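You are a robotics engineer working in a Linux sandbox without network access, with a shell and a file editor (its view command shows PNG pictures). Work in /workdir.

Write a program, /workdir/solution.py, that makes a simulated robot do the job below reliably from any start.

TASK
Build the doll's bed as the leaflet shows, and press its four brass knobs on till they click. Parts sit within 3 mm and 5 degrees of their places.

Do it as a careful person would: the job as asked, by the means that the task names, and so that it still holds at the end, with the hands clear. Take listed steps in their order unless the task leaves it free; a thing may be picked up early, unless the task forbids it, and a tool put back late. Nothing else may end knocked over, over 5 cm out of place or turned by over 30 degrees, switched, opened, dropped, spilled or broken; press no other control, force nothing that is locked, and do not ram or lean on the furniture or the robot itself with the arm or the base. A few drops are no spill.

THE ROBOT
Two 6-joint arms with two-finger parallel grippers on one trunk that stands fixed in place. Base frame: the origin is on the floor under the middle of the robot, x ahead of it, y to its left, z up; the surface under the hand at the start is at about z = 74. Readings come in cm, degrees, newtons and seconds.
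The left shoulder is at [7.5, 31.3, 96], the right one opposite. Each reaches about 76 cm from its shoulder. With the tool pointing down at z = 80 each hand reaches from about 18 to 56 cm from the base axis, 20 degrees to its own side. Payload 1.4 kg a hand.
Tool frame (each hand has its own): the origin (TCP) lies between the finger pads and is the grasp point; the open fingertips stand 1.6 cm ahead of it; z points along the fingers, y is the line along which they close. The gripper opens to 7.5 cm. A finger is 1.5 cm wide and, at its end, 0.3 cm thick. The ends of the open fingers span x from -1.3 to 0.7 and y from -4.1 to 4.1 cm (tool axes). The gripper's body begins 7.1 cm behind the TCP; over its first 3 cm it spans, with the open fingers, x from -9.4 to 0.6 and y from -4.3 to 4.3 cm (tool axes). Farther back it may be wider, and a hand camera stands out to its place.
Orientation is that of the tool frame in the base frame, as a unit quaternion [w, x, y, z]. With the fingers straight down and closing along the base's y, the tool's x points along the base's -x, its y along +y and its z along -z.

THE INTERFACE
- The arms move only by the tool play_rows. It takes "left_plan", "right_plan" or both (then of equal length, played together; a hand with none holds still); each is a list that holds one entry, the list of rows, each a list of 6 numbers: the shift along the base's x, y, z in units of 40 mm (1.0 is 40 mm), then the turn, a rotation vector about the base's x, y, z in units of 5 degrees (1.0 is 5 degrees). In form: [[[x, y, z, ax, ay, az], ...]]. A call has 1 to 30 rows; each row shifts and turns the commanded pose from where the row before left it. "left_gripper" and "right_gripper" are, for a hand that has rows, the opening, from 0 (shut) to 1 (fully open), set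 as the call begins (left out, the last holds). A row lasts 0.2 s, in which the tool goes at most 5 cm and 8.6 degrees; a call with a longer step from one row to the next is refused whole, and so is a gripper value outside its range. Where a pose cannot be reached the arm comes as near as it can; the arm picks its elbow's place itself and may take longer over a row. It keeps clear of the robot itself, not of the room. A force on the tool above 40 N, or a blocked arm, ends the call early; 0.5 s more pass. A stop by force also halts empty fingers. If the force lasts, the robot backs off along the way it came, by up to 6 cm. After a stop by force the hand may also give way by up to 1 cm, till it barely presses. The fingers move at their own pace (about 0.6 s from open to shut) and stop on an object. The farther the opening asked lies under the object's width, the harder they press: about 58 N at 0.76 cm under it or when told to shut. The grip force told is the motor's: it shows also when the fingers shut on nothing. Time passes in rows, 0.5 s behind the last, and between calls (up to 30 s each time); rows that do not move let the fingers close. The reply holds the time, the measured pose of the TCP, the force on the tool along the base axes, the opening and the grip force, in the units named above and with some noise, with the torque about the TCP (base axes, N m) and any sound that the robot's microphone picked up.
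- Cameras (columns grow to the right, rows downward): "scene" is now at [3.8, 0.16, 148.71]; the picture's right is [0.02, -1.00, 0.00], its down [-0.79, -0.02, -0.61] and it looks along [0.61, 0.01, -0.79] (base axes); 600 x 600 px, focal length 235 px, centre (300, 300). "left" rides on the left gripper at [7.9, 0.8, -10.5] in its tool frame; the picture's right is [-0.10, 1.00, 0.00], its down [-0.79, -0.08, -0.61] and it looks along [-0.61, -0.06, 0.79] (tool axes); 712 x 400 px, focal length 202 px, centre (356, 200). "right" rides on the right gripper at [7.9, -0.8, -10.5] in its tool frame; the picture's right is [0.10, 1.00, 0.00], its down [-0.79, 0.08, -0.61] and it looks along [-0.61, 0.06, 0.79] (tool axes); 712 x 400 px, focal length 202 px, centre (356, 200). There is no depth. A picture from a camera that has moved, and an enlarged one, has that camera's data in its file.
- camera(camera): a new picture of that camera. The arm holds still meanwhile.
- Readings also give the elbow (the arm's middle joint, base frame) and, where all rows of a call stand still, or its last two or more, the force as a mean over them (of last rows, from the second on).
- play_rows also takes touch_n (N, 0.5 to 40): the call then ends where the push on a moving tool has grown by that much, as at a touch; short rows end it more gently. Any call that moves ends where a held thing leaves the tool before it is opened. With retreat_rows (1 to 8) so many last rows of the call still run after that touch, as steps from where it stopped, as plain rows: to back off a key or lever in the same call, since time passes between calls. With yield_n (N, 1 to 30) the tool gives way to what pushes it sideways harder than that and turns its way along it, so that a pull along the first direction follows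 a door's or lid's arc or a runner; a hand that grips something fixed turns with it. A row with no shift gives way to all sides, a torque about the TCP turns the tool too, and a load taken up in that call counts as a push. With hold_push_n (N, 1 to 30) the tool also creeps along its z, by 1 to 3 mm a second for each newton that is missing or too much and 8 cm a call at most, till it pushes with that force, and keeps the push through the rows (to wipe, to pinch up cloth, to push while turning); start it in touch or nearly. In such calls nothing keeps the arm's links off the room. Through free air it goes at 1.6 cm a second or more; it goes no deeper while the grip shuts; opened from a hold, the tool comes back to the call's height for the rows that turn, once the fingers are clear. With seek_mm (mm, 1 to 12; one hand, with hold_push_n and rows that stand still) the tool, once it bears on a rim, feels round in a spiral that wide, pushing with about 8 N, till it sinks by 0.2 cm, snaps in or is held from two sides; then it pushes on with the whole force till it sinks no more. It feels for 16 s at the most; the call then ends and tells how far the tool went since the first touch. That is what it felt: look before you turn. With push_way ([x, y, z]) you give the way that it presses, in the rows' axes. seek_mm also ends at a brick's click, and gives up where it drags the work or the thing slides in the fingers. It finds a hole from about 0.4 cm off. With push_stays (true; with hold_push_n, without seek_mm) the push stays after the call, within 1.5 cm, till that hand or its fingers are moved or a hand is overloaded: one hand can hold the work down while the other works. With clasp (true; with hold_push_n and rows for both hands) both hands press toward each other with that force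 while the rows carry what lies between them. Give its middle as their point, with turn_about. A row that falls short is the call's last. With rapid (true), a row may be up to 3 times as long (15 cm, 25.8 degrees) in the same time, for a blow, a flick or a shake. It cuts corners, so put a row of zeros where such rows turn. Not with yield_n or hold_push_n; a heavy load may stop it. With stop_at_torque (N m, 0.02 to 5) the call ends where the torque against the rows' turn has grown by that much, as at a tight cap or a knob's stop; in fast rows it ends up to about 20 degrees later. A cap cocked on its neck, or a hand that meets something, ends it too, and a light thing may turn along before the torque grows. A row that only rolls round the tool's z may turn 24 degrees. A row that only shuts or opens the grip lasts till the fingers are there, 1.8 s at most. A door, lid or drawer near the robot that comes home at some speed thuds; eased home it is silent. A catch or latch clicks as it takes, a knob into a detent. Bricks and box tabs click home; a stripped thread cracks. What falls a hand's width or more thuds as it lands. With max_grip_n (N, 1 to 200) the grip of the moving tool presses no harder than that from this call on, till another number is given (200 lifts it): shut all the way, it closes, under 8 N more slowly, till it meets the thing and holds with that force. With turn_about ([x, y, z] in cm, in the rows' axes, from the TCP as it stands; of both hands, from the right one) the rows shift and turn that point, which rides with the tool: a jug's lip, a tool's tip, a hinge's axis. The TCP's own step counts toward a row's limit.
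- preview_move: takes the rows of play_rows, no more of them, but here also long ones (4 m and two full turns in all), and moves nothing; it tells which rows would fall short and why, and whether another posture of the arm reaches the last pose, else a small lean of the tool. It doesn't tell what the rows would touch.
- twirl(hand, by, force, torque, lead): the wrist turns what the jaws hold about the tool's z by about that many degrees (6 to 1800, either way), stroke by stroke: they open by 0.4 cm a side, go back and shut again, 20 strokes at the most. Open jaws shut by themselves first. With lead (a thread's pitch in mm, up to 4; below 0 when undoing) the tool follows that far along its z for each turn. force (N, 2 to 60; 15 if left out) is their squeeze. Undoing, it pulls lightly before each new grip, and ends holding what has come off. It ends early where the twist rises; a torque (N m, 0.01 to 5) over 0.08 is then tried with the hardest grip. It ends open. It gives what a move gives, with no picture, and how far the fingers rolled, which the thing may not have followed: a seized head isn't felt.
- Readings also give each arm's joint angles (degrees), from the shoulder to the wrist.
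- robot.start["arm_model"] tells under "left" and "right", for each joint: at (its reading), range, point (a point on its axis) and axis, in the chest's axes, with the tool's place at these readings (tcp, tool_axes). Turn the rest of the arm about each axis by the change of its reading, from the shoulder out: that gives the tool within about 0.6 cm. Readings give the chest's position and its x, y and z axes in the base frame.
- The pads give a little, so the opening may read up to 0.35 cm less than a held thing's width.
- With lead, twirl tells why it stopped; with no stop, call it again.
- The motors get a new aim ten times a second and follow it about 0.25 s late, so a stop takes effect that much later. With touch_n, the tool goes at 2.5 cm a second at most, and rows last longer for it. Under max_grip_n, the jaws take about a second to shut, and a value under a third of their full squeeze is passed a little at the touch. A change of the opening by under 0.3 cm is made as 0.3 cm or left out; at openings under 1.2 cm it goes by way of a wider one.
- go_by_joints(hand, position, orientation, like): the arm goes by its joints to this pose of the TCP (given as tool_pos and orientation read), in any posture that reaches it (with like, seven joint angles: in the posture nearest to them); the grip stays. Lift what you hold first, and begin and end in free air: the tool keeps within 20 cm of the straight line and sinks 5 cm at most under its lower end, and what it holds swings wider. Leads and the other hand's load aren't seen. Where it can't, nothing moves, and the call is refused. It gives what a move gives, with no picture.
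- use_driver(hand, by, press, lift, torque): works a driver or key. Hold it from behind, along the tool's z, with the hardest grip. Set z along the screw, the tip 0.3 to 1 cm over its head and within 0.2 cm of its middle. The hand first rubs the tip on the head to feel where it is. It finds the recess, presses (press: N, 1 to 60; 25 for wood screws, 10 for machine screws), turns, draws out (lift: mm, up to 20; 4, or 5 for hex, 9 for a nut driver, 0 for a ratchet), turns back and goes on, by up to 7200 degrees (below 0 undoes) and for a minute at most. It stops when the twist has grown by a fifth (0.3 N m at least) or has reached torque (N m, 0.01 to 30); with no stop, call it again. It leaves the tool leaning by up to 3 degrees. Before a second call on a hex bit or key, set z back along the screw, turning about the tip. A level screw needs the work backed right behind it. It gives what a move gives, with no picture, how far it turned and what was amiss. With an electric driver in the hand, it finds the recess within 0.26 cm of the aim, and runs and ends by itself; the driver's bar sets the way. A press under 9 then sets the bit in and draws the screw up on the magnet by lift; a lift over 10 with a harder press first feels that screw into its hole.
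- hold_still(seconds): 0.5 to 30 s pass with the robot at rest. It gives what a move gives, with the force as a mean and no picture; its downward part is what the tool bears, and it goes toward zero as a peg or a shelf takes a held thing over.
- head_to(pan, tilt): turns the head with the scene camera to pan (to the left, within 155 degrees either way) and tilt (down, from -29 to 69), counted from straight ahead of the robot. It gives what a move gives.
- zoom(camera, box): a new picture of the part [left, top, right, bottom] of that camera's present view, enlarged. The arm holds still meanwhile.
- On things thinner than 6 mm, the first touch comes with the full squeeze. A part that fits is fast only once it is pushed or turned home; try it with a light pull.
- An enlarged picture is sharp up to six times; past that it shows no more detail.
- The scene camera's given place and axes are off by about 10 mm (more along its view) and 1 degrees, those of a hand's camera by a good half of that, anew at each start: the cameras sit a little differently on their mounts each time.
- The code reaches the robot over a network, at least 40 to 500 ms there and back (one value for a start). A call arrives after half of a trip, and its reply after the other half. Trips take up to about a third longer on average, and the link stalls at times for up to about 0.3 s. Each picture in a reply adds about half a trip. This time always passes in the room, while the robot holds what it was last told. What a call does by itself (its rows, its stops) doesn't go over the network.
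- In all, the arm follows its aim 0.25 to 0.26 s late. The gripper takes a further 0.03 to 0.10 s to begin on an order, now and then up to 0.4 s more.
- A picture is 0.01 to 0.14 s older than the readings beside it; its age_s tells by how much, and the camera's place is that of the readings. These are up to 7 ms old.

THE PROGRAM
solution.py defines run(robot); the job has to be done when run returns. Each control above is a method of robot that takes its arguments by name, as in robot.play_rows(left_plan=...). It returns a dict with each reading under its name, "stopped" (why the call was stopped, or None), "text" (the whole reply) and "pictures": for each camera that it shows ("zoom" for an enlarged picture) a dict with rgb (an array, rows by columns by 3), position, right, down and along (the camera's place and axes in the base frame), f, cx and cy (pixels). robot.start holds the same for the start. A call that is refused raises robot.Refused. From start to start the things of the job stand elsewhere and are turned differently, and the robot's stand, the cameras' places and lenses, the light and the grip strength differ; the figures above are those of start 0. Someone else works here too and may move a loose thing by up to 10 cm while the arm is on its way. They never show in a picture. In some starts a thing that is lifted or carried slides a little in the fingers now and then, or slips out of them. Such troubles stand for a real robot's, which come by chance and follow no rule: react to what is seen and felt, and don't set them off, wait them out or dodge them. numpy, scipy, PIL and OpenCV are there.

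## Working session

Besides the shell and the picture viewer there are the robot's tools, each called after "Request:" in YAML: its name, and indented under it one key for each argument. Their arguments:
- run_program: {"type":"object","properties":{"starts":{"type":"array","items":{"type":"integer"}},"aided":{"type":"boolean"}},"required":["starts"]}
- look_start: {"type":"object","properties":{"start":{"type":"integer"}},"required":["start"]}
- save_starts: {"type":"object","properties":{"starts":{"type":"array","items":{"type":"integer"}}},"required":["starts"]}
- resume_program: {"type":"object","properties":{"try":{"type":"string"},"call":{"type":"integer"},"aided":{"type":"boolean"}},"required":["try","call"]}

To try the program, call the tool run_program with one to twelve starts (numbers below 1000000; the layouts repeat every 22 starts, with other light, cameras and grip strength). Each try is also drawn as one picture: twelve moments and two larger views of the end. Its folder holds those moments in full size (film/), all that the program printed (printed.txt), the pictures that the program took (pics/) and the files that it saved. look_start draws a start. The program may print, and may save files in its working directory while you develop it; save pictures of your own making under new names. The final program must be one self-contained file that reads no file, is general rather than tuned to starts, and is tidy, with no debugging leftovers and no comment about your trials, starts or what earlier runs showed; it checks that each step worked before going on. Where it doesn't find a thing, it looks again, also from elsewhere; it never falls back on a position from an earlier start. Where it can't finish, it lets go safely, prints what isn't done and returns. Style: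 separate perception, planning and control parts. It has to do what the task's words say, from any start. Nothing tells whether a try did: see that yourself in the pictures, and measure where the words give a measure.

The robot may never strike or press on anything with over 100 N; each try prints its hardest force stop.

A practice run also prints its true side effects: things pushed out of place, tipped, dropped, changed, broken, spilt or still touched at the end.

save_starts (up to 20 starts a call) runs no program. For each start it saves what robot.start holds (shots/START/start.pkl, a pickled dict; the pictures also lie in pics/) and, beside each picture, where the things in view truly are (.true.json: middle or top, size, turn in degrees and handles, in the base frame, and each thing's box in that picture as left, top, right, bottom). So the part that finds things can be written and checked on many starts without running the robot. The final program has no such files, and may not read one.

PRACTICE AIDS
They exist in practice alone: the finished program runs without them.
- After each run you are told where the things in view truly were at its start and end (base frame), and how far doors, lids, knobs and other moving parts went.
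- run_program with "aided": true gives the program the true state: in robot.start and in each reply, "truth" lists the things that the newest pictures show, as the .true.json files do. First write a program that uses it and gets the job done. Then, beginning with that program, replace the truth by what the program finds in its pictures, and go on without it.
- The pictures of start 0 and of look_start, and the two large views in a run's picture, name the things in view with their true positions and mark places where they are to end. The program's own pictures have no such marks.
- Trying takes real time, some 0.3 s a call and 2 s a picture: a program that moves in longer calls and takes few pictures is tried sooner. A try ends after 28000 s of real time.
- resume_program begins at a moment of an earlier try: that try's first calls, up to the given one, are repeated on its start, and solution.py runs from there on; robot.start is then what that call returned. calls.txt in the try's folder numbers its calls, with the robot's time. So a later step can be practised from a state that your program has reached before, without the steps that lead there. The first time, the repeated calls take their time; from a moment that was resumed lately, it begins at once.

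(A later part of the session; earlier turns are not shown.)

```bash
cd /workdir; cat src/f_grasps.py; cat src/h_drive.py
```

```text
# ======================================================================================
# Planning: grasps, and the places of the parts in the bed
# ======================================================================================

class Grasp:
    """The tool's pose in a part's frame, and the part's width between the fingers.

    In a rough grasp the tool comes to another pose, `approach`, and the part turns as it is gripped.
    """

    def __init__(self, local, width, cost, approach=None, span=None):
        self.local, self.width, self.cost, self.rough = local, width, cost, approach is not None
        self.approach, self.span = approach or local, span or width


def leaning(lean, yaw=0):
    """Tool axes that point down; a lean above zero lowers the camera's side."""
    return rot(EZ, yaw) @ rot(EY, 180 - lean)


def pinch(point, R, pad=(-0.3, 0, 0.5)):
    """The tool pose that brings a spot between the pads to a point."""
    return Pose(point - R @ pad, R)


def bar_grasps(section, alongs, leans, foot, reach, yaws=(0,)):
    """Grasps from above on a bar along x; the fingers end `foot` over its underside."""
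    y0, y1, z0 = section
    for along, lean, yaw in itertools.product(alongs, leans, yaws):
        tool = pinch(np.array([along, (y0 + y1) / 2, 0]), leaning(lean, yaw), (-0.2, 0, 0.9))
        z, front, back = FINGER_CUTS[:3, :3].T
        lowest = tool(np.c_[np.r_[front, back], np.zeros(6), np.r_[z, z]])[:, 2].min()
        yield Grasp(tool.shifted(EZ * (z0 + foot - lowest)), y1 - y0, (lean / 45) ** 2 + (along / reach) ** 2)


def knob_grasps(pad, cost):
    """Grasps across a knob's ball from all round, `pad` ahead of the tool's origin."""
    return [Grasp(pinch(np.zeros(3), leaning(lean), (-0.1, 0, pad)), 2.2, cost + 0.3 * (lean / 90) ** 2)
            for lean in range(-180, 180, 15)]


def grasps_of(kind, roll=0, foot=None):
    """The grasps on a part; for slats and rails, those from the side that lies on top."""
    solid, leans = SOLIDS[kind], (-30, -15, 0, 15, 30, 42)
    if kind in BARS:
        lying = Pose(R=rot(EX, roll))
        corners = lying(solid.corners)
        section = corners[:, 1].min(), corners[:, 1].max(), corners[:, 2].min()
        alongs = (0, -2, 2, -3.6, 3.6) if kind == "slat" else (0, -2.4, 2.4, -5, 5, -7.2, 7.2)
        foot = foot or (0.8 if np.ptp(corners[:, 2]) > 1.8 else 0.35)
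        upright = bar_grasps(section, alongs, leans, foot, solid.high[0] / 2, (0, 180) if roll % 180 else (0,))
        return [Grasp(lying.inv @ grasp.local, grasp.width, grasp.cost) for grasp in upright]
    if kind == "knob":
        return knob_grasps(1.0, 0)
    if family(kind) == "panel":
        shoulder, top, _ = PANELS[kind]
        return [Grasp(pinch(np.array([x, 0, shoulder + (top - shoulder) * np.sqrt(1 - (x / ARCH_HALF) ** 2) - 1.0]),
                            leaning(lean)), 0.6, (lean / 60) ** 2 + (x / 6) ** 2)
                for x in (0, -2, 2, -4, 4) for lean in (-45, -30, -15, 0, 15, 30, 42, 52, 62, 72, 82)]
    post = np.array([-8.5, 0, POST_TOP[kind.split()[0]] - 1.4])
    return [*bar_grasps((-0.6, 0.6, BAR_BOTTOM), (0, 2.5), leans, 1.4, 6),
            *(Grasp(pinch(post, leaning(lean, yaw)), 2.2, 1 + (lean / 45) ** 2)
              for yaw in (0, 90, 180, 270) for lean in (-60, -45, -30, -15, 0, 15, 30, 45, 60))]


def rough_grasps(kind, roll):
    """Grasps askew or shallow, for parts that lie too far off or too close to something for a square one."""
    grasps = []
    if kind == "knob":
        grasps += knob_grasps(1.3, 2)
        for twist, half, lean, pad in itertools.product(range(30, 151, 30), (0, 180), (-15, 0, 15, 30), (1.05, 1.3)):
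            tool = pinch(KNOB_BULK / 2, leaning(90) @ rot(EZ, twist + half) @ rot(EY, -lean), (-0.1, 0, pad))
            grasps.append(Grasp(tool, 2.8, 3 + (lean / 45) ** 2 + 8 * (pad - 1.05), tool, 3.2))
    elif kind in BARS:
        grasps += [Grasp(grasp.local, grasp.width, 2 + 3 * grasp.cost)
                   for grasp in grasps_of(kind, roll, BOARD_THICK + 0.25)]
        up = rot(EX, roll)[2]
        for grasp, (twist, slant) in itertools.product(grasps_of(kind, roll), (
                (0, 10), (0, -10), (0, 20), (0, -20), (20, 0), (-20, 0), (35, 0), (-35, 0), (35, 10), (-35, 10),
                (35, -10), (-35, -10))):
            tool = grasp.local.turned(rot(up, twist) @ rot(EX, slant), grasp.local((-0.2, 0, 0.9)))
            span = grasp.width + abs(twist) / 14
            grasps.append(Grasp(grasp.local, grasp.width, grasp.cost + 1 + abs(twist) / 12 + abs(slant) / 6,
                                tool.shifted(up * abs(slant) * span * 0.006), span))
    return grasps


def pressing_grasps():
    """Deep grasps on an upright knob; at a slight lean the push goes through the wrist."""
    return [Grasp(pinch(np.zeros(3), leaning(lean), (-0.3, 0, 0.5)), 2.2, ((lean - 10) / 12) ** 2)
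            for lean in (0, 5, 10, 15, 20, 27, 35)]


def shunting_grasps(hitch):
    """Sets of grasps about the top of a rail's tooth, the most useful set first.

    The fingertips stand beside the rail near the hitch to push across, and in the slats' slots to push along.
    """
    leans, teeth = (-30, -15, 0, 15, 30, 42), np.array([-0.5, 0.5]) * SLAT_PITCH
    for share in (3, 1) if hitch and hitch.axis else ():
        yield list(bar_grasps((-0.6, 0.6, SLOT_FLOOR), [share * teeth[hitch.joint]], leans, -0.4, 9, (0, 180)))
    yield list(bar_grasps((-TOOTH / 2, TOOTH / 2, SLOT_FLOOR), teeth, leans[:-1], 0.2, 9, (90, 270)))


def flat_on_pads(local):
    """The nearest pose, in the tool frame, in which a plate lies flat between the pads."""
    normal = local.R[:, 1] * np.sign(local.R[1, 1])
    R = swing(normal, EY)
    return Pose(R @ local.p * (1, 0, 1), R @ local.R)


def symmetries(kind):
    """Turns under which a part looks the same, each with a cost; the tall end best keeps its facing."""
    return [(Pose(R=rot(EZ, yaw)), 4.0 * (kind == "tall end" and yaw > 0))
            for yaw in range(0, 360, 15 if kind == "knob" else 180)]


def nearest_twin(kind, pose, to):
    """The pose among a part's symmetric ones that is turned least from another."""
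    if kind == "knob":
        return Pose(pose.p, swing(to.R[:, 2], pose.R[:, 2]) @ to.R)
    return min((pose @ turn for turn, _ in symmetries(kind)), key=lambda twin: twin.gap_to(to)[1])


def spanning(a, b):
    """The level pose midway between two points, with x from the first to the second."""
    return flat_pose(*(a + b) / 2, np.degrees(np.arctan2(b[1] - a[1], b[0] - a[0])))


# Heights over its seat at which a part could first touch the bed, and at which it enters its joint.
TOP = {"tall end": 0.0, "short end": 0.0, "rail": 3.0, "slat": 1.2, "knob": PEG_HEIGHT,
       "tall panel": POST_TOP["tall"] - PANEL_Z, "short panel": POST_TOP["short"] - PANEL_Z}
ENTRY = {**TOP, "rail": 2.8, "slat": 0.6}
HOVER = {kind: height + 2.2 for kind, height in TOP.items()}

# How far the corners of a part that counts as seated may be off, along its axes.
SEATED = {"tall end": (1.0, 1.0, 0.3), "short end": (0.8, 0.3, 0.3), "rail": (0.3, 0.35, 0.35),
          "slat": (0.3, 0.3, 0.35), "knob": (0.4, 0.4, 0.55), **dict.fromkeys(PANELS, (0.4, 0.45, 0.4))}


def key_points(*rows):
    """Rows of a point and its tolerances along the same axes; a point off the middle has a twin."""
    rows = np.array([(*point, *tolerance) for point, tolerance in rows], float)
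    return np.vstack([rows, (rows * (-1, -1, 1, 1, 1, 1))[rows[:, :2].any(1)]])


# What counts in lining up: the points that meet the joint, and one above them for the tilt.
FINGER_KEYS = key_points(((0, 1.5, 0.8), (0.2, 0.16, 0.18)), ((0, 0, -8), (0.6, 0.4, 9)))
JOINT_KEYS = {"tall end": key_points(((RAIL_X, 0, 0), (0.3, 0.08, 0.12)), ((0, 0, 7), (9, 0.2, 9))),
              "short end": key_points(((RAIL_X, 0, 0), (0.07, 0.06, 0.12)), ((0, 0, 7), (9, 0.15, 9))),
              "rail": key_points(((END_SPACING / 2, 0, 0), (0.09, 0.1, 0.17)), ((0, 0, 3), (9, 0.15, 9))),
              "slat": key_points(((5.1, 0, 0), (0.11, 0.1, 0.2)), ((0, 0, 3), (9, 0.17, 9))),
              "knob": key_points(((0, 0, -KNOB_MIDDLE), (0.05, 0.05, 0.17)), ((0, 0, 3), (0.25, 0.25, 9))),
              **{kind: key_points(((7.8, 0, 0), (0.1, 0.04, 0.18)), ((0, 0, 10), (9, 0.3, 9))) for kind in PANELS}}


def joint_points(kind, pose):
    """The points at which a part at this pose meets its joint."""
    keys = JOINT_KEYS[kind]
    return pose(keys[keys[:, 5] < 1, :3])


class Slot:
    """One place in the bed: a point of the part that carries it, or the span between those of two."""

    def __init__(self, name, kind, supports, offset):
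        self.name, self.kind, self.supports, self.offset = name, kind, supports, offset
        self.part = None
        self.top, self.entry, self.hover = TOP[kind], ENTRY[kind], HOVER[kind]

    @property
    def actual(self):
        return self.pose if self.part is None else self.part.pose

    @property
    def bearings(self):
        return [support.actual @ self.offset for support in self.supports] or [self.offset]

    @property
    def pose(self):
        bearings = self.bearings
        return bearings[0] if len(bearings) == 1 else spanning(*(bearing.p for bearing in bearings))

    @property
    def gate(self):
        """The pose on its way down at which the part enters its joint."""
        return self.pose.shifted(EZ * self.entry)

    def stances(self, pose):
        """The ways in which a part that was let go at about this pose may rest here."""
        return [nearest_twin(self.kind, self.pose, pose)]

    def guides(self, pose):
        """Whether a part at this pose lies in the slot, but has yet to be slid home."""
        return False

    def holds(self, pose):
        """Whether a part at this pose sits in the slot."""
        seat, corners = nearest_twin(self.kind, self.pose, pose), SOLIDS[self.kind].box()
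        return bool(np.all(np.abs((pose(corners) - seat(corners)) @ seat.R) < SEATED[self.kind]))


Hitch = collections.namedtuple("Hitch", "joint axis side")


class RailSlot(Slot):
    """A rail may ride on an end's bar, till it is shunted along or across to where their notches meet."""

    RIDE = NOTCH_FLOOR - RAIL_Z

    def __init__(self, *arguments):
        super().__init__(*arguments)
        self.shunts = collections.Counter()

    @property
    def gate(self):
        """The rail aims at the short end, which is the lighter one to take along to the right spacing."""
        return Pose(self.bearings[0].p, self.pose.R) @ Pose((END_SPACING / 2, 0, self.entry))

    def _offsets(self, pose):
        """How far a rail's joints with the short and the tall end are from their seats."""
        seat = self.pose
        joints = joint_points(self.kind, nearest_twin(self.kind, pose, seat))[::-1]
        return (joints - [bearing.p for bearing in self.bearings]) @ seat.R

    def stances(self, pose):
        offsets, stances = self._offsets(pose), [Pose()]
        for rides in np.array([(0, 1), (1, 0), (1, 1)]):
            short, tall = np.c_[np.full(2, offsets[:, 0].mean()), rides * offsets[:, 1], rides * self.RIDE]
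            stances.append(Pose((short + tall) / 2, swing(EX, unit(tall - short + EX * END_SPACING))))
        return [nearest_twin(self.kind, self.pose @ stance, pose) for stance in stances]

    def guides(self, pose):
        return pose.tilt < 15 and bool(np.all(np.abs(self._offsets(pose) - EZ * self.RIDE / 2) < (2.5, 1.0, 1.2)))

    def hitch(self, pose, axes=(0, 1)):
        """How a rail is most likely off on the first bar that it rides on, or None; bevels guide it across."""
        for joint, offset in enumerate(self._offsets(pose)):
            if offset[2] > self.RIDE - 0.35:
                return max((Hitch(joint, axis, side) for axis in axes for side in (-1, 1)),
                           key=lambda way: way.side * offset[way.axis] - 0.08 * way.axis - 0.15 * self.shunts[way])
        return None

    def shunt(self, pose, hitch):
        """The shift that takes a rail from a hitch to a little past its seat; counts as a try."""
        self.shunts[hitch] += 1
        off = hitch.side * self._offsets(pose)[hitch.joint, hitch.axis]
        return -hitch.side * np.clip(off + 0.3, 0.3, 0.6) * self.pose.R[:, hitch.axis]


def skew(slot):
    """How far the part in a slot stands to one side of it."""
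    return slot.pose.inv(slot.part.pose.p)[0]


def level_with_slot(part):
    """Where a part of the bed that was shifted comes down again."""
    return flat_pose(*part.pose.p[:2], part.slot.pose.p[2], part.pose.yaw)


def holder_slot(kind, pose):
    """The place in the holder from which a panel was taken."""
    slot = Slot("holder", kind, [], flat_pose(*pose.p, pose.yaw))
    slot.top = slot.entry = SOLIDS["holder"].high[2] - HOLDER_FLOOR
    slot.hover = slot.top + 2.2
    return slot


def bed_slots(site):
    """The slots in the leaflet's order, for a bed about a site whose y points to the tall end."""
    tall = Slot("tall end", "tall end", [], site @ Pose(EY * END_SPACING / 2))
    short = Slot("short end", "short end", [tall], Pose(-EY * END_SPACING))
    ends = {"tall": tall, "short": short}
    rails = [RailSlot(f"{side} rail", "rail", [short, tall], Pose((x, 0, RAIL_Z)))
             for side, x in (("far", RAIL_X), ("near", -RAIL_X))]
    slats = [Slot(f"slat {k + 3}", "slat", rails[::-1], Pose((k * SLAT_PITCH, 0, SLAT_Z - RAIL_Z)))
             for k in (2, -2, 1, -1, 0)]
    panels = [Slot(f"{name} panel", f"{name} panel", [end], Pose(EZ * PANEL_Z)) for name, end in ends.items()]
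    knobs = [Slot(f"{side} knob of the {name} end", "knob", [end], Pose((x, 0, POST_TOP[name] + KNOB_MIDDLE)))
             for side, x in (("far", PEG_X), ("near", -PEG_X)) for name, end in ends.items()]
    return [tall, short] + rails + slats + panels + knobs


# ======================================================================================
# Control: driving the soft joints
# ======================================================================================

class Setback(Exception):
    """A step didn't work; the job goes on from what it then finds."""


class Link:
    """The connection to the robot; keeps the newest readings and counts the knobs heard to snap on."""

    def __init__(self, robot):
        self.robot, self.readings, self.clicks = robot, dict(robot.start), 0

    def call(self, name, **arguments):
        try:
            reply = getattr(self.robot, name)(**arguments)
        except self.robot.Refused as refusal:
            raise Setback(f"{name} was refused: {refusal}") from refusal
        self.readings = {**self.readings, **reply}
        heard = " ".join(line for line in reply["text"].splitlines() if line.startswith("heard"))
        self.clicks += ("snap" in heard or "click" in heard) - ("pop" in heard)
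        return reply

    def picture(self, camera, box=None):
        if box is None:
            return self.call("camera", camera=camera)["pictures"][camera]
        return self.call("zoom", camera=camera, box=[int(v) for v in box])["pictures"]["zoom"]


def eased(rows):
    """Shares of a way, one for each row, that begin and end slowly."""
    return (1 - np.cos(np.linspace(0, np.pi, max(1, int(np.ceil(rows))) + 1)[1:])) / 2


class Drive:
    """Moves one arm along joint paths.

    A joint moves only when its aim leads it by more than its friction, so the aim runs ahead by
    that much and is put back on the joint at the end, which keeps it from creeping on. Friction
    grows with the load and is uneven, so the leads are corrected by what each move falls short:
    a little for good, and more for as long as the joint stays near that angle.
    """

    FRICTION = np.array([0.6, 0.58, 0.7, 1.6, 1.26, 0.98])
    FRICTION_BY_LOAD = np.array([0, 0.96, 0.45, 0, 0, 0])
    DROOP = np.array([0, -0.35, -0.25, -0.1, 0, 0])
    SCATTER = np.array([0.1, 0.16, 0.36, 0.24, 0.13, 0.11])
    STIFFNESS = np.array([80, 80, 80, 10, 10, 10])  # N m per radian
    ROW_SHIFT, ROW_TURN = 4.6, 8.0

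    def __init__(self, link, side):
        self.link, self.side = link, side
        self.linkage = Linkage(link.readings["arm_model"][side], link.readings["chest position"])
        self.aim, self.adrift, self.plays = self.q, True, 0
        self.lasting, self.passing, self.learnt_at = np.zeros((2, 6)), np.zeros((2, 6)), self.q

    def reading(self, name):
        return self.link.readings[f"{self.side}_{name}"]

    def _kept(self, q):
        return np.exp(-np.abs(q - self.learnt_at) / 1.5)

    def leads(self, q):
        """By how much the aims have to lead at these angles: forward, and backward."""
        friction = self.FRICTION + self.FRICTION_BY_LOAD * np.abs(np.r_[0, self.linkage.levers(q), 0])
        return self.DROOP + [friction, -friction] + self.lasting + self._kept(q) * self.passing

    def idle(self, q):
        """The aims that leave the joints at rest at these angles."""
        return q + self.DROOP + self.lasting.mean(0)

    @property
    def q(self):
        """Joint angles, sharpened by the finer reading of the tool's pose."""
        q = self.linkage.from_reading(self.reading("joint angles"))
        w, x, y, z = self.reading("orientation")
        read = Pose(self.reading("tool_pos"), Rotation.from_quat([x, y, z, w]).as_matrix())
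        noise = np.r_[np.full(3, 0.012), np.full(3, 0.0009), np.full(6, 0.04)]
        rows = np.vstack([self.linkage.jacobian(q), np.eye(6)]) / noise[:, None]
        miss = np.r_[self.linkage.pose(q).twist_to(read), np.zeros(6)] / noise
        return q + np.linalg.lstsq(rows, miss, rcond=None)[0]

    def anchor(self, q):
        """Sets the aim outright, in free air; where the robot refuses that, it stays as it was."""
        pose = self.linkage.pose(q)
        x, y, z, w = Rotation.from_matrix(pose.R).as_quat().tolist()
        self.plays = 0
        with contextlib.suppress(Setback):
            self.link.call("go_by_joints", hand=self.side, position=pose.p.tolist(), orientation=[w, x, y, z],
                           like=[float(angle) for angle in self.reading("joint angles")])
            self.aim, self.adrift = np.array(q, float), False

    def refresh(self):
        """Rids the aim of the small errors that rows add up to."""
        if self.plays > 15:
            self.anchor(self.idle(self.q))

    def _rows_needed(self, a, b):
        shift, turn = self.linkage.pose(a).gap_to(self.linkage.pose(b))
        return max(shift / self.ROW_SHIFT, turn / self.ROW_TURN, np.abs(b - a).max() / 12)

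    def play(self, aims, opening=None):
        """Plays joint aims as rows; returns why the arm stopped short, or None."""
        chain, options = [self.aim], {}
        for aim in np.clip(aims, self.linkage.low + 0.3, self.linkage.high - 0.3):
            count = max(1, int(np.ceil(self._rows_needed(chain[-1], aim))))
            chain.extend(np.linspace(chain[-1], aim, count + 1)[1:])
        poses = [self.linkage.pose(aim) for aim in chain]
        twists = np.array([a.twist_to(b) for a, b in zip(poses, poses[1:])])
        rows = np.c_[twists[:, :3] / 4, np.degrees(twists[:, 3:]) / 5]
        if opening is not None:
            options[f"{self.side}_gripper"] = float(np.clip(opening / FULL_OPENING, 0, 1))
        for begin in range(0, len(rows), 30):
            part = rows[begin:begin + 30]
            reply = self.link.call("play_rows", **{f"{self.side}_plan": [part.tolist()]}, **options)
            self.aim, self.plays = chain[begin + len(part)], self.plays + 1
            if reply["stopped"] or "out of reach" in reply["text"]:
                self.aim, self.adrift = self.q, True
                return reply["stopped"] or "a pose was out of reach"
        return None

    def grip(self, opening):
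        return self.play([self.aim], opening)

    def follow(self, path, opening=None, adapt=True):
        """Goes through joint angles, one set for each row."""
        start = turning = self.q
        aims, ways = [], np.zeros(6)
        for q in path:
            moving = np.abs(q - turning) > 0.03
            ways, turning = np.where(moving, np.sign(q - turning), ways), np.where(moving, q, turning)
            aims.append(np.select([ways > 0, ways < 0], list(q + self.leads(q)), self.idle(q)))
        stopped = self.play(aims + aims[-1:] + [self.idle(path[-1])], opening)
        if adapt and not stopped:
            self._adapt(ways, path[-1], np.abs(self.q - start) < 0.08)
        return stopped

    def _adapt(self, ways, goal, stuck):
        short, used = np.clip(goal - self.q, -0.6, 0.6), np.array([ways > 0, ways < 0])
        gain = np.where(stuck, 0.95 * used, 0.6 * used + 0.2 * used[::-1])
        self.passing = np.clip(self._kept(goal) * self.passing + gain * short, -0.9, 0.9)
        self.lasting = np.clip(self.lasting + 0.06 * used * ~stuck * short, -0.5, 0.5)
        self.learnt_at = goal

    def travel(self, waypoints, opening=None):
        """Goes straight, by the joints, from waypoint to waypoint."""
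        if self.adrift:
            self.anchor(self.q - (0, 3, 0, 0, 0, 0))
        legs = zip([self.q] + waypoints, waypoints)
        path = [a + share * (b - a) for a, b in legs for share in eased(self._rows_needed(a, b) / 0.62)]
        stopped = self.follow(path, opening)
        if not stopped:
            self.refresh()
        return stopped

    def bearing_down(self, q, newtons):
        """How far the aims have to lead for the tool to push straight down with a force."""
        torque = np.degrees(self.linkage.jacobian(q)[2]) / 100 * -newtons
        return np.degrees(torque / self.STIFFNESS)

    def bear_down(self, forces):
        """Pushes straight down with one force after another till a click is heard, and eases off again."""
        q, clicks = self.q, self.link.clicks
        for newtons in forces:
            stopped = self.play([self.idle(q) + self.bearing_down(q, newtons)] * 2)
            slack = self.reading("contact_force")[2] < 0.75 * newtons - 13
            if slack:  # under the load the robot has dropped the aim
                self.aim, self.adrift = self.q, True
            if stopped or slack or self.link.clicks > clicks:
                break
        self.play(np.linspace(self.aim, self.idle(self.q), 4)[1:])
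```

```bash
cd /workdir; cat src/e_world.py; cat src/b_models.py
```

```text
# ======================================================================================
# Perception: the model of the world, kept up to date by looks
# ======================================================================================

class ArmModel:
    """Where one arm, its fingers and its camera truly stand."""

    def __init__(self, drive, picture):
        self.drive, self.side, self.linkage = drive, drive.side, drive.linkage
        self.calibration = Calibration(self.linkage)
        self.tool = Frame(self.linkage.pose(drive.q))
        self.camera = Frame(self.tool.pose.inv @ camera_pose(picture), self.tool)
        self.fingers = {s: Frame(Pose(), self.tool, solid) for s, solid in FINGER_SOLIDS.items()}
        self.links = {k: Frame(Pose(), None, solid) for k, solid in LINK_SCREENS.items()}
        self.bodies = [*self.fingers.values(), *self.links.values(),
                       *(Frame(Pose(), self.fingers[s], solid) for s, solid in FINGER_FEET.items()),
                       Frame(Pose(), self.tool, PALM), Frame(Pose(), self.tool, CAMERA_MOUNT)]
        self.update()

    def update(self):
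        self.q, self.opening = self.drive.q, self.drive.reading("width")
        places, axes = self.calibration.chain(self.q)
        self.tool.local = Pose(places[-1], axes[-1])
        for k, link in self.links.items():
            link.local = Pose(places[k], axes[k])
        for side, finger in self.fingers.items():
            finger.local = Pose((0, side * self.opening / 2, 0))

    def fit_camera(self, pictures):
        """Finds how the camera sits on the hand from the open fingers in its pictures."""
        views = [View(picture, self.camera) for picture in pictures]
        fit = Fit(views, self.fingers.values(), {self.camera: freedom(0.6, 0.4)}, spacing=5)
        fit.search()
        fit.refine((5, 3, 2))


class World:
    """The board, the parts, the arms and the cameras. Places count from the board as first seen."""

    BOARD_LEVEL = 74.9
    WORK_AREA = box(-25, 23, -56, 62, -1, 5)
    BED_ROOM = box(-10, 10, -16, 16, 0, 14)
    POOR = 0.35

    def __init__(self, link, drives):
        self.link = link
        self.start_pictures = link.readings["pictures"]
        self.arms = [ArmModel(drive, self.start_pictures[drive.side]) for drive in drives]
        self.scene = Frame(camera_pose(self.start_pictures["scene"]))
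        cameras = {"scene": self.scene, **{arm.side: arm.camera for arm in self.arms}}
        self.wide = {name: View(self.start_pictures[name], camera) for name, camera in cameras.items()}
        self.board = Frame(Pose(), None, SOLIDS["board"])
        self.bed = Frame(Pose())
        self.parts, self.holder, self.felt = [], None, {}

    def update(self):
        for arm in self.arms:
            arm.update()

    @property
    def things(self):
        return self.parts + [self.holder] * (self.holder is not None)

    @property
    def screens(self):
        return [body for arm in self.arms for body in arm.bodies]

    def loose(self, kind=None):
        return [part for part in self.parts if part.slot is None and kind in (None, part.kind)]

    def missing(self, kind):
        return COUNTS[kind] - sum(part.kind == kind for part in self.parts)

    def held(self, body):
        return any(body.rides_on(arm.tool) for arm in self.arms)

    def forget(self, part):
        self.parts.remove(part)
        if part.slot:
            part.slot.part = None

    # ---- pictures ---------------------------------------------------------------------

    def _window(self, name, points, most):
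        """The part of a camera's picture that holds these points; None where it is most of it."""
        wide = self.wide[name]
        points = points[wide.shows(points, -60)]
        if not len(points):
            return None
        pixels = np.clip(wide.project(points)[0], 0, wide.size)
        half = max(np.max(np.ptp(pixels, axis=0) / wide.size), 1 / most) * wide.size / 2
        middle = np.clip((pixels.min(0) + pixels.max(0)) / 2, half, wide.size - half)
        return np.r_[middle - half, middle + half] if half[0] < 0.4 * wide.size[0] else None

    def scene_view(self, points):
        return View(self.link.picture("scene", self._window("scene", points, 6)), self.scene)

    def hand_view(self, arm, points=np.zeros((0, 3))):
        self.update()
        return View(self.link.picture(arm.side, self._window(arm.side, points, 3.5)), arm.camera)

    def overview(self, wide):
        """The whole work area, put together from enlargements of the scene camera."""
        strips = [self.board.pose(box(-25, 23, y, y + 43, -1, 5)) for y in (-57, -19, 19)]
        return mosaic([wide] + [self.link.picture("scene", self._window("scene", strip, 6)) for strip in strips],
                      self.scene)

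    # ---- finding ----------------------------------------------------------------------

    def first_survey(self):
        """Finds the board, fits the scene camera to it, and finds the parts."""
        wide = self.link.picture("scene")
        green = green_view(wide, self.scene)
        self.board.local = guess_board(green, self.BOARD_LEVEL)
        free = {self.board: on_table(1.5, 1.5), self.scene: freedom((0, 0, 1.2), 1.0)}
        fit = Fit([green], [Frame(Pose(), self.board, SOLIDS["felt"])], free)
        fit.search()
        fit.refine((4, 3))
        view = self.overview(wide)
        if Fit([view], [self.board], free).refine((8, 5, 3)).quality() < 0.5:
            return False
        self.find_missing(view)
        for end in self.loose("tall end"):
            end.local = nearest_twin(end.kind, end.pose, self.board.pose)
        free = {thing: thing.doubt for thing in self.things}
        Fit([view], self.things + [self.board], {**free, self.scene: freedom(0.3, 0.2)}, self.screens).refine()
        return True

    def survey(self):
        """Checks everything in an overview, and looks for the parts that aren't where they were."""
        view = self.overview(self.link.picture("scene"))
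        self._follow_board(view)
        for end in [part for part in self.parts if part.slot and part.family == "end"]:
            self._follow_end(end, view)
        for part in self._strays(self.fit([view], {self.bed: on_table(0.1, 0.3)}), 10):
            self.forget(part)
        self.find_missing(view, every_way=True)

    def _follow_board(self, view):
        """If the board has slid, so has what lies on it."""
        self.update()
        before = self.board.pose
        fit = Fit([view], [self.board], {self.board: on_table(0.5, 0.7)}, self.things + self.screens)
        fit.search()
        if fit.refine().quality() < 0.5 or max(before.gap_to(self.board.pose)) < 0.2:
            fit.undo()
        for frame in self.things + [self.bed]:
            if frame.parent is None and floor_at(self.board, *frame.pose.p[:2]) == self.BOARD_LEVEL:
                frame.local = self.board.pose @ before.inv @ frame.local

    def _follow_end(self, end, view):
        """Looks for an end of the bed ever farther from where it stood; if it is gone, forgets it."""
        bodies, screens = [part for part in self.parts if part.rides_on(end)], self.things + self.screens
        as_known = Fit([view], bodies, {end: end.doubt}, screens).refine()
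        as_known.undo()
        if as_known.seen(end) < 40 or as_known.quality(end) > 0.7:
            return
        for shift, turn in ((0.4, 1.5), (1.5, 5), (4, 12)):
            fit = Fit([view], bodies, {end: on_table(shift, turn)}, screens)
            fit.search()
            if fit.refine().quality(end) > 0.7:
                return
            fit.undo()
        if as_known.quality(end) < 0.3:
            self.forget(end)

    def _strays(self, fit, points):
        """The loose parts that should show in a fit's views but don't."""
        return [part for part in self.loose()
                if part.parent is None and fit.seen(part) >= points and fit.quality(part) < self.POOR]

    def _finder(self, view):
        if view.camera not in self.felt:
            self.felt[view.camera] = felt_colour(view, self.board)
        return Finder(view, self.board, self.things + self.screens, self.felt[view.camera])

    def find_missing(self, view, every_way=False):
        """Looks through one view for the parts whose places aren't known."""
        self.update()
        finder = self._finder(view)
        if not any(map(self.missing, COUNTS)) and self.holder:
            return
        low, high = self.WORK_AREA[0], self.WORK_AREA[-1]
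        places = self.board.pose(np.mgrid[low[0]:high[0]:0.55, low[1]:high[1]:0.55, 0:1].reshape(3, -1).T)
        places = places[view.shows(places, -20)][:, :2]
        for usual in (True, False) if every_way else (True,):
            for kind in filter(self.missing, COUNTS):
                rolls = ROLLS[family(kind)][:1] if usual else ROLLS[family(kind)][1:2]
                if usual or kind != "knob":
                    self.parts += finder.find(kind, self.missing(kind), places, rolls)
        panels = [part.pose for part in self.loose() if part.family == "panel" and part.pose.tilt < 20]
        if self.holder is None and len(panels) == 2:
            middle = (panels[0].p + panels[1].p) / 2
            self.holder = Part("holder", flat_pose(*middle[:2], self.board.pose.p[2], panels[0].yaw))

    # ---- tracking ---------------------------------------------------------------------

    def fit(self, views, suspects=None):
        """Fits the model to new views, and teaches the arms' calibrations by it.

        `suspects` are frames that may be off by more than usual. The bed keeps its shape
        unless it is one of them.
        """
        self.update()
        suspects = suspects or {}
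        for part in self.parts:
            if part.slot and part.family != "end" and not self.held(part):
                part.place(nearest_twin(part.kind, part.slot.pose, part.pose), part.parent)
        arms = [arm for arm in self.arms if any(view.camera is arm.camera for view in views)]
        things = [thing for thing in self.things if thing in suspects or not self.held(thing) and any(
            view.shows(thing.pose(thing.solid.balls[:, :3])).any() for view in views)]
        free = {thing: thing.doubt for thing in things if thing.slot is None or self.bed in suspects}
        free.update({self.bed: on_table(0.1, 0.3), self.scene: freedom(0.06, 0.04), **suspects})
        free.update({arm.tool: arm.calibration.doubt(arm.q) for arm in arms})
        scene, fit = self.scene.local, Fit(views, things + [self.board], free, self.things + self.screens)
        for arm in arms:
            fit.search_for(arm.tool, [body for body in fit.bodies if not self.held(body)],
                           [view for view in views if view.camera is arm.camera])
        starts = [fit.x.copy()]
        for frame in suspects:
            fit.search_for(frame, [thing for thing in things if thing.rides_on(frame)])
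            starts.append(fit.x.copy())
        if fit.refine_best(starts, (7, 4, 3)).quality() < self.POOR:
            fit.undo()
        else:
            for arm in arms:
                slot = fit.slots[arm.tool]
                arm.calibration.learn(arm.q, arm.tool.pose, fit.covariance[slot, slot])
        self.scene.local = scene
        self.update()
        return fit

    def look(self, arm, suspects=None):
        """Fits the model to a hand's picture, and has a survey settle what doesn't fit."""
        view = self.hand_view(arm)
        if self._strays(self.fit([view], suspects), 30):
            self.survey()
        return view

    def study(self, arm, focus, suspects=None):
        """Looks closely at points of the bed: from the hand, the head, and the other hand if it keeps watch."""
        views = [self.hand_view(arm), self.scene_view(np.vstack([focus, self.bed.pose(self.BED_ROOM)]))]
        for other in self.arms:
            about = (focus[:, None] + box(-1, 1, -1, 1, -1, 1) * (2 if other is arm else 5)).reshape(-1, 3)
            if (self._window(arm.side, about, 3.5) is not None if other is arm
                    else self.wide[other.side].shows(focus, 20).all()):
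                views.append(self.hand_view(other, about))
        return self.fit(views, {self.bed: on_table(0.2, 0.6), **(suspects or {})})

    def inspect(self, part, arm):
        """Looks from a hand how a loose part lies; returns whether it is still there."""
        about = part.corners(2.5)
        self.parts.remove(part)
        views = [self.hand_view(arm)]
        self.fit(views)
        views += [self.hand_view(arm, about)] if part.kind == "knob" else []
        finder = self._finder(views[-1])
        as_known, afresh = finder.weigh(part.kind, part.pose), finder.identify(part.kind, part.pose)
        merit, pose = afresh if afresh[0] > as_known[0] + 0.04 * (part.kind != "knob") else as_known
        if merit < 0.5:
            self.find_missing(views[0])
            return False
        part.local, tilting = pose, on_edge(part.kind, pose, self.board)
        views += [self.scene_view(about)] if tilting else []
        Fit(views, [part], {part: looseness(part.kind, pose, tilting)}, self.things + self.screens, 5).refine((7, 4, 3))
        part.set_loose(part.pose)
        self.parts.append(part)
        return True

    def slippage(self, part, fit):
        """Where a held bar fits badly, looks for it all along its length; returns how far off it was."""
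        if fit.quality(part) > 0.77:
            return 0.0
        views, found, rivals = fit.views + [self.scene_view(part.corners(6))], part.local, []
        for along in np.arange(-7, 8) * 0.12 * part.solid.high[0]:
            part.local = found @ Pose(EX * along)
            rival = Fit(views, [part], {part: part.doubt * (2 if along else 0.2)}, self.things + self.screens)
            rival.search(tries=900)
            rivals.append((rival.refine().quality() + 0.06 * (along == 0) - 0.004 * abs(along), part.local))
        part.local = max(rivals, key=first)[1]
        return found.gap_to(part.local)[0]

    def confirm(self, part, slot, arm):
        """Looks whether a part that was let go sits in its slot; if so, it joins the bed."""
        on_end = part.family in ("panel", "knob")
        part.place(part.pose, slot.supports[0].part if on_end else self.bed)
        part.slot = slot.part = None
        tilt = 6 if part.kind == "knob" else np.degrees(0.7 / part.solid.radius)
        leeway = on_table(0.3, 2) if part.family == "end" else freedom((0.15, 0.15, 0.5), (tilt, tilt, tilt / 3))
        dragged = {support.part: on_table(0.15, 1) for support in slot.supports if part.kind == "rail"}
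        fit = self.study(arm, part.corners(), {part: leeway, **dragged})
        quality, stances = fit.quality(part), slot.stances(part.pose)
        if len(stances) > 1 or not slot.holds(part.pose) and part.family != "end":
            rivals = []
            for pose in [part.pose] + stances:
                part.place(pose, part.parent)
                rival = Fit(fit.views, [part], {part: leeway * 0.15}, self.things + self.screens).refine((4, 3))
                rivals.append((rival.quality() + 0.08 * (pose in stances), part.local))
            quality, part.local = max(rivals, key=first)
        if quality < 0.6 or not slot.holds(part.pose):
            part.set_loose(part.pose)
            return False
        part.place(nearest_twin(part.kind, part.pose, slot.pose), part.parent)
        part.slot, slot.part = slot, part
        part.doubt = on_table(0.1, 0.35) if part.family == "end" else freedom(0.06, np.degrees(0.05 / part.solid.radius))
        return True


# ======================================================================================
# Models of the parts (x along a part, z up, origin under its middle) and of the bed
# ======================================================================================

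BOARD_HALF, BOARD_THICK, BOARD_RIM = np.array([18.0, 44.0]), 0.9, 0.4
END_SPACING, RAIL_X, RAIL_Z = 27.0, 5.8, 4.43
BAR_BOTTOM, NOTCH_FLOOR, BAR_TOP, PANEL_Z = 3.38, 5.85, 7.35, 7.45
SLAT_PITCH, SLAT_Z, TOOTH, SLOT_FLOOR = 4.8, 6.28, 2.66, 2.4
PEG_X, PEG_HEIGHT, KNOB_MIDDLE = 8.55, 0.7, 1.7
KNOB_BULK = np.array([0, 0, -0.3])
HOLDER_FLOOR, ARCH_HALF = 0.6, 6.7
POST_TOP = {"tall": 16.56, "short": 12.56}
PANELS = {"tall panel": (8.9, 11.1, 3.95), "short panel": (4.9, 6.08, 1.45)}  # shoulder, top, heart's tip


def ring(radius, z, normal, sides=16):
    points = lathe([(radius, z)], sides)
    return [(points[k - 1], points[k], normal) for k in range(sides)]


def end_solid(top):
    notch_in, notch_out = RAIL_X - 0.68, RAIL_X + 0.68
    half = [box(8.0, 9.6, -1.1, 1.1, 1.0, top),
            box(7.4, 8.0, 0.37, 1.1, 1.0, top),
            box(7.4, 8.0, -1.1, -0.37, 1.0, top),
            box(7.4, 8.0, -0.37, 0.37, 1.0, PANEL_Z),
            prism([(-2.6, 0), (2.6, 0), (2.6, 0.45), (1.1, 1), (-1.1, 1), (-2.6, 0.45)], 0, 7.4, 9.6),
            prism([(notch_out, NOTCH_FLOOR), (7.4, NOTCH_FLOOR), (7.4, BAR_TOP), (notch_out + 0.15, BAR_TOP),
                   (notch_out, BAR_TOP - 0.15)], 1, -0.6, 0.6),
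            lathe([(0.3, top), (0.3, top + 0.55), (0.19, top + PEG_HEIGHT)], 16) + (PEG_X, 0, 0)]
    side = [(notch_in, NOTCH_FLOOR), (notch_in, BAR_TOP - 0.15), (notch_in - 0.15, BAR_TOP)]
    bar = [box(-7.4, 7.4, -0.6, 0.6, BAR_BOTTOM, NOTCH_FLOOR),
           prism(side + [(-x, z) for x, z in side], 1, -0.6, 0.6)]
    bulk = mirrored([box(7.4, 9.6, -1.1, 1.1, 0, top), half[4], half[6]])
    return Solid(mirrored(half) + bar, bulk=bulk + [box(-7.4, 7.4, -0.6, 0.6, BAR_BOTTOM, BAR_TOP)])


def rail_solid():
    def tooth(x0, x1, bevel):
        return prism([(x0, 2.4), (x1, 2.4), (x1, 2.85), (x1 - bevel, 3), (x0 + 0.15, 3), (x0, 2.85)],
                     1, -0.6, 0.6)

    half = [box(14.18, 15.2, -0.6, 0.6, 0, 1.5), tooth(1.07, SLAT_PITCH - 1.07, 0.15),
            tooth(SLAT_PITCH + 1.07, 2 * SLAT_PITCH - 1.07, 0.15), tooth(2 * SLAT_PITCH + 1.07, 15.2, 0)]
    return Solid(mirrored(half) + [box(-12.82, 12.82, -0.6, 0.6, 0, 1.5),
                                   box(-15.2, 15.2, -0.6, 0.6, 1.5, 2.4)])


def slat_solid():
    boss = [(-4.92, 0), (4.92, 0), (5.12, 0.3), (5.12, 0.6), (-5.12, 0.6), (-5.12, 0.3)]
    return Solid([box(-7, 7, -1, 1, 0.6, 1.5), prism(boss, 1, -1, 1)])


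def panel_solid(shoulder, top, heart_tip):
    arch = [(ARCH_HALF * np.cos(a), shoulder + (top - shoulder) * np.sin(a))
            for a in np.linspace(0, np.pi, 17)]
    plate = [(-7.7, 0), (7.7, 0), (7.9, 0.25), (7.9, shoulder), (-7.9, shoulder), (-7.9, 0.25)]
    lobe = [(0, 0)] + [(0.72 + 0.85 * np.cos(a), 2.13 + 0.85 * np.sin(a))
                       for a in np.radians(np.linspace(-41, 148, 9))]
    heart = [((sx * a[0], 0.302 * sy, heart_tip + a[1]), (sx * b[0], 0.302 * sy, heart_tip + b[1]),
              (0, sy, 0)) for a, b in zip(lobe, lobe[1:]) for sx in (-1, 1) for sy in (-1, 1)]
    pieces = [prism(plate, 1, -0.3, 0.3), prism(arch, 1, -0.3, 0.3)]
    return Solid(pieces, heart, bulk=pieces)


def knob_solid():
    """The knob has its origin in the middle of the ball and its hole toward -z."""
    base = [(0.95, 0), (0.95, 0.4), (0.7, 0.7)]
    ball = [(0.7, 0.7), (1.1, 1.3), (1.1, 2.1), (0.8, 2.6), (0.02, 2.8)]
    return Solid([lathe(profile, 32) - (0, 0, KNOB_MIDDLE) for profile in (base, ball)],
                 ring(0.33, -KNOB_MIDDLE, -EZ) + ring(0.803, 2.603 - KNOB_MIDDLE, EZ, 32), sharp=60)


def board_solid():
    """The board has its origin in the middle of the felt."""
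    (x, y), (a, b) = BOARD_HALF, BOARD_HALF - BOARD_RIM
    felt = [(-a, -b, 0), (a, -b, 0), (a, b, 0), (-a, b, 0)]
    return Solid([box(-x, x, -y, y, -BOARD_THICK, 0)],
                 [(felt[k - 1], felt[k], (0, 0, 1)) for k in range(4)], spacing=0.25)


def holder_solid():
    return Solid(mirrored([box(-5, 5, 2.9, 4.5, 0.6, 2.8)], 1)
                 + [box(-5, 5, -2.1, 2.1, 0.6, 2.8), box(-5, 5, -4.5, 4.5, 0, 0.6)])


SOLIDS = {"tall end": end_solid(POST_TOP["tall"]), "short end": end_solid(POST_TOP["short"]),
          "rail": rail_solid(), "slat": slat_solid(), "knob": knob_solid(),
          **{kind: panel_solid(*heights) for kind, heights in PANELS.items()},
          "holder": holder_solid(), "board": board_solid(),
          "felt": Solid([prism(box(-1, 1, -1, 1, 0, 0)[::2, :2] * (BOARD_HALF - BOARD_RIM), 2, -0.05, 0)],
                        spacing=0.25)}

BARS = ("slat", "rail")
COUNTS = {"tall end": 1, "short end": 1, "tall panel": 1, "short panel": 1, "slat": 5, "rail": 2, "knob": 4}

# The ways in which a part can lie, as turns about its own x axis, the usual one first.
ROLLS = {"end": (0, 90), "panel": (0, 90), "slat": (0, 90, -90, 180), "rail": (0, 90, -90),
         "knob": (90, 0, 162), "holder": (0,)}


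def family(kind):
    return kind.split()[-1]


def nearest_roll(kind, pose):
    return max(ROLLS[family(kind)], key=lambda roll: pose.R[2] @ rot(EX, roll)[2])


def resting(kind, R, x, y, floor):
    """The pose in which a part with these axes rests on a floor, its middle over (x, y)."""
    solid = SOLIDS[kind]
    middle = R @ solid.centre
    return Pose((x - middle[0], y - middle[1], floor - (solid.corners @ R[2]).min()), R)
```

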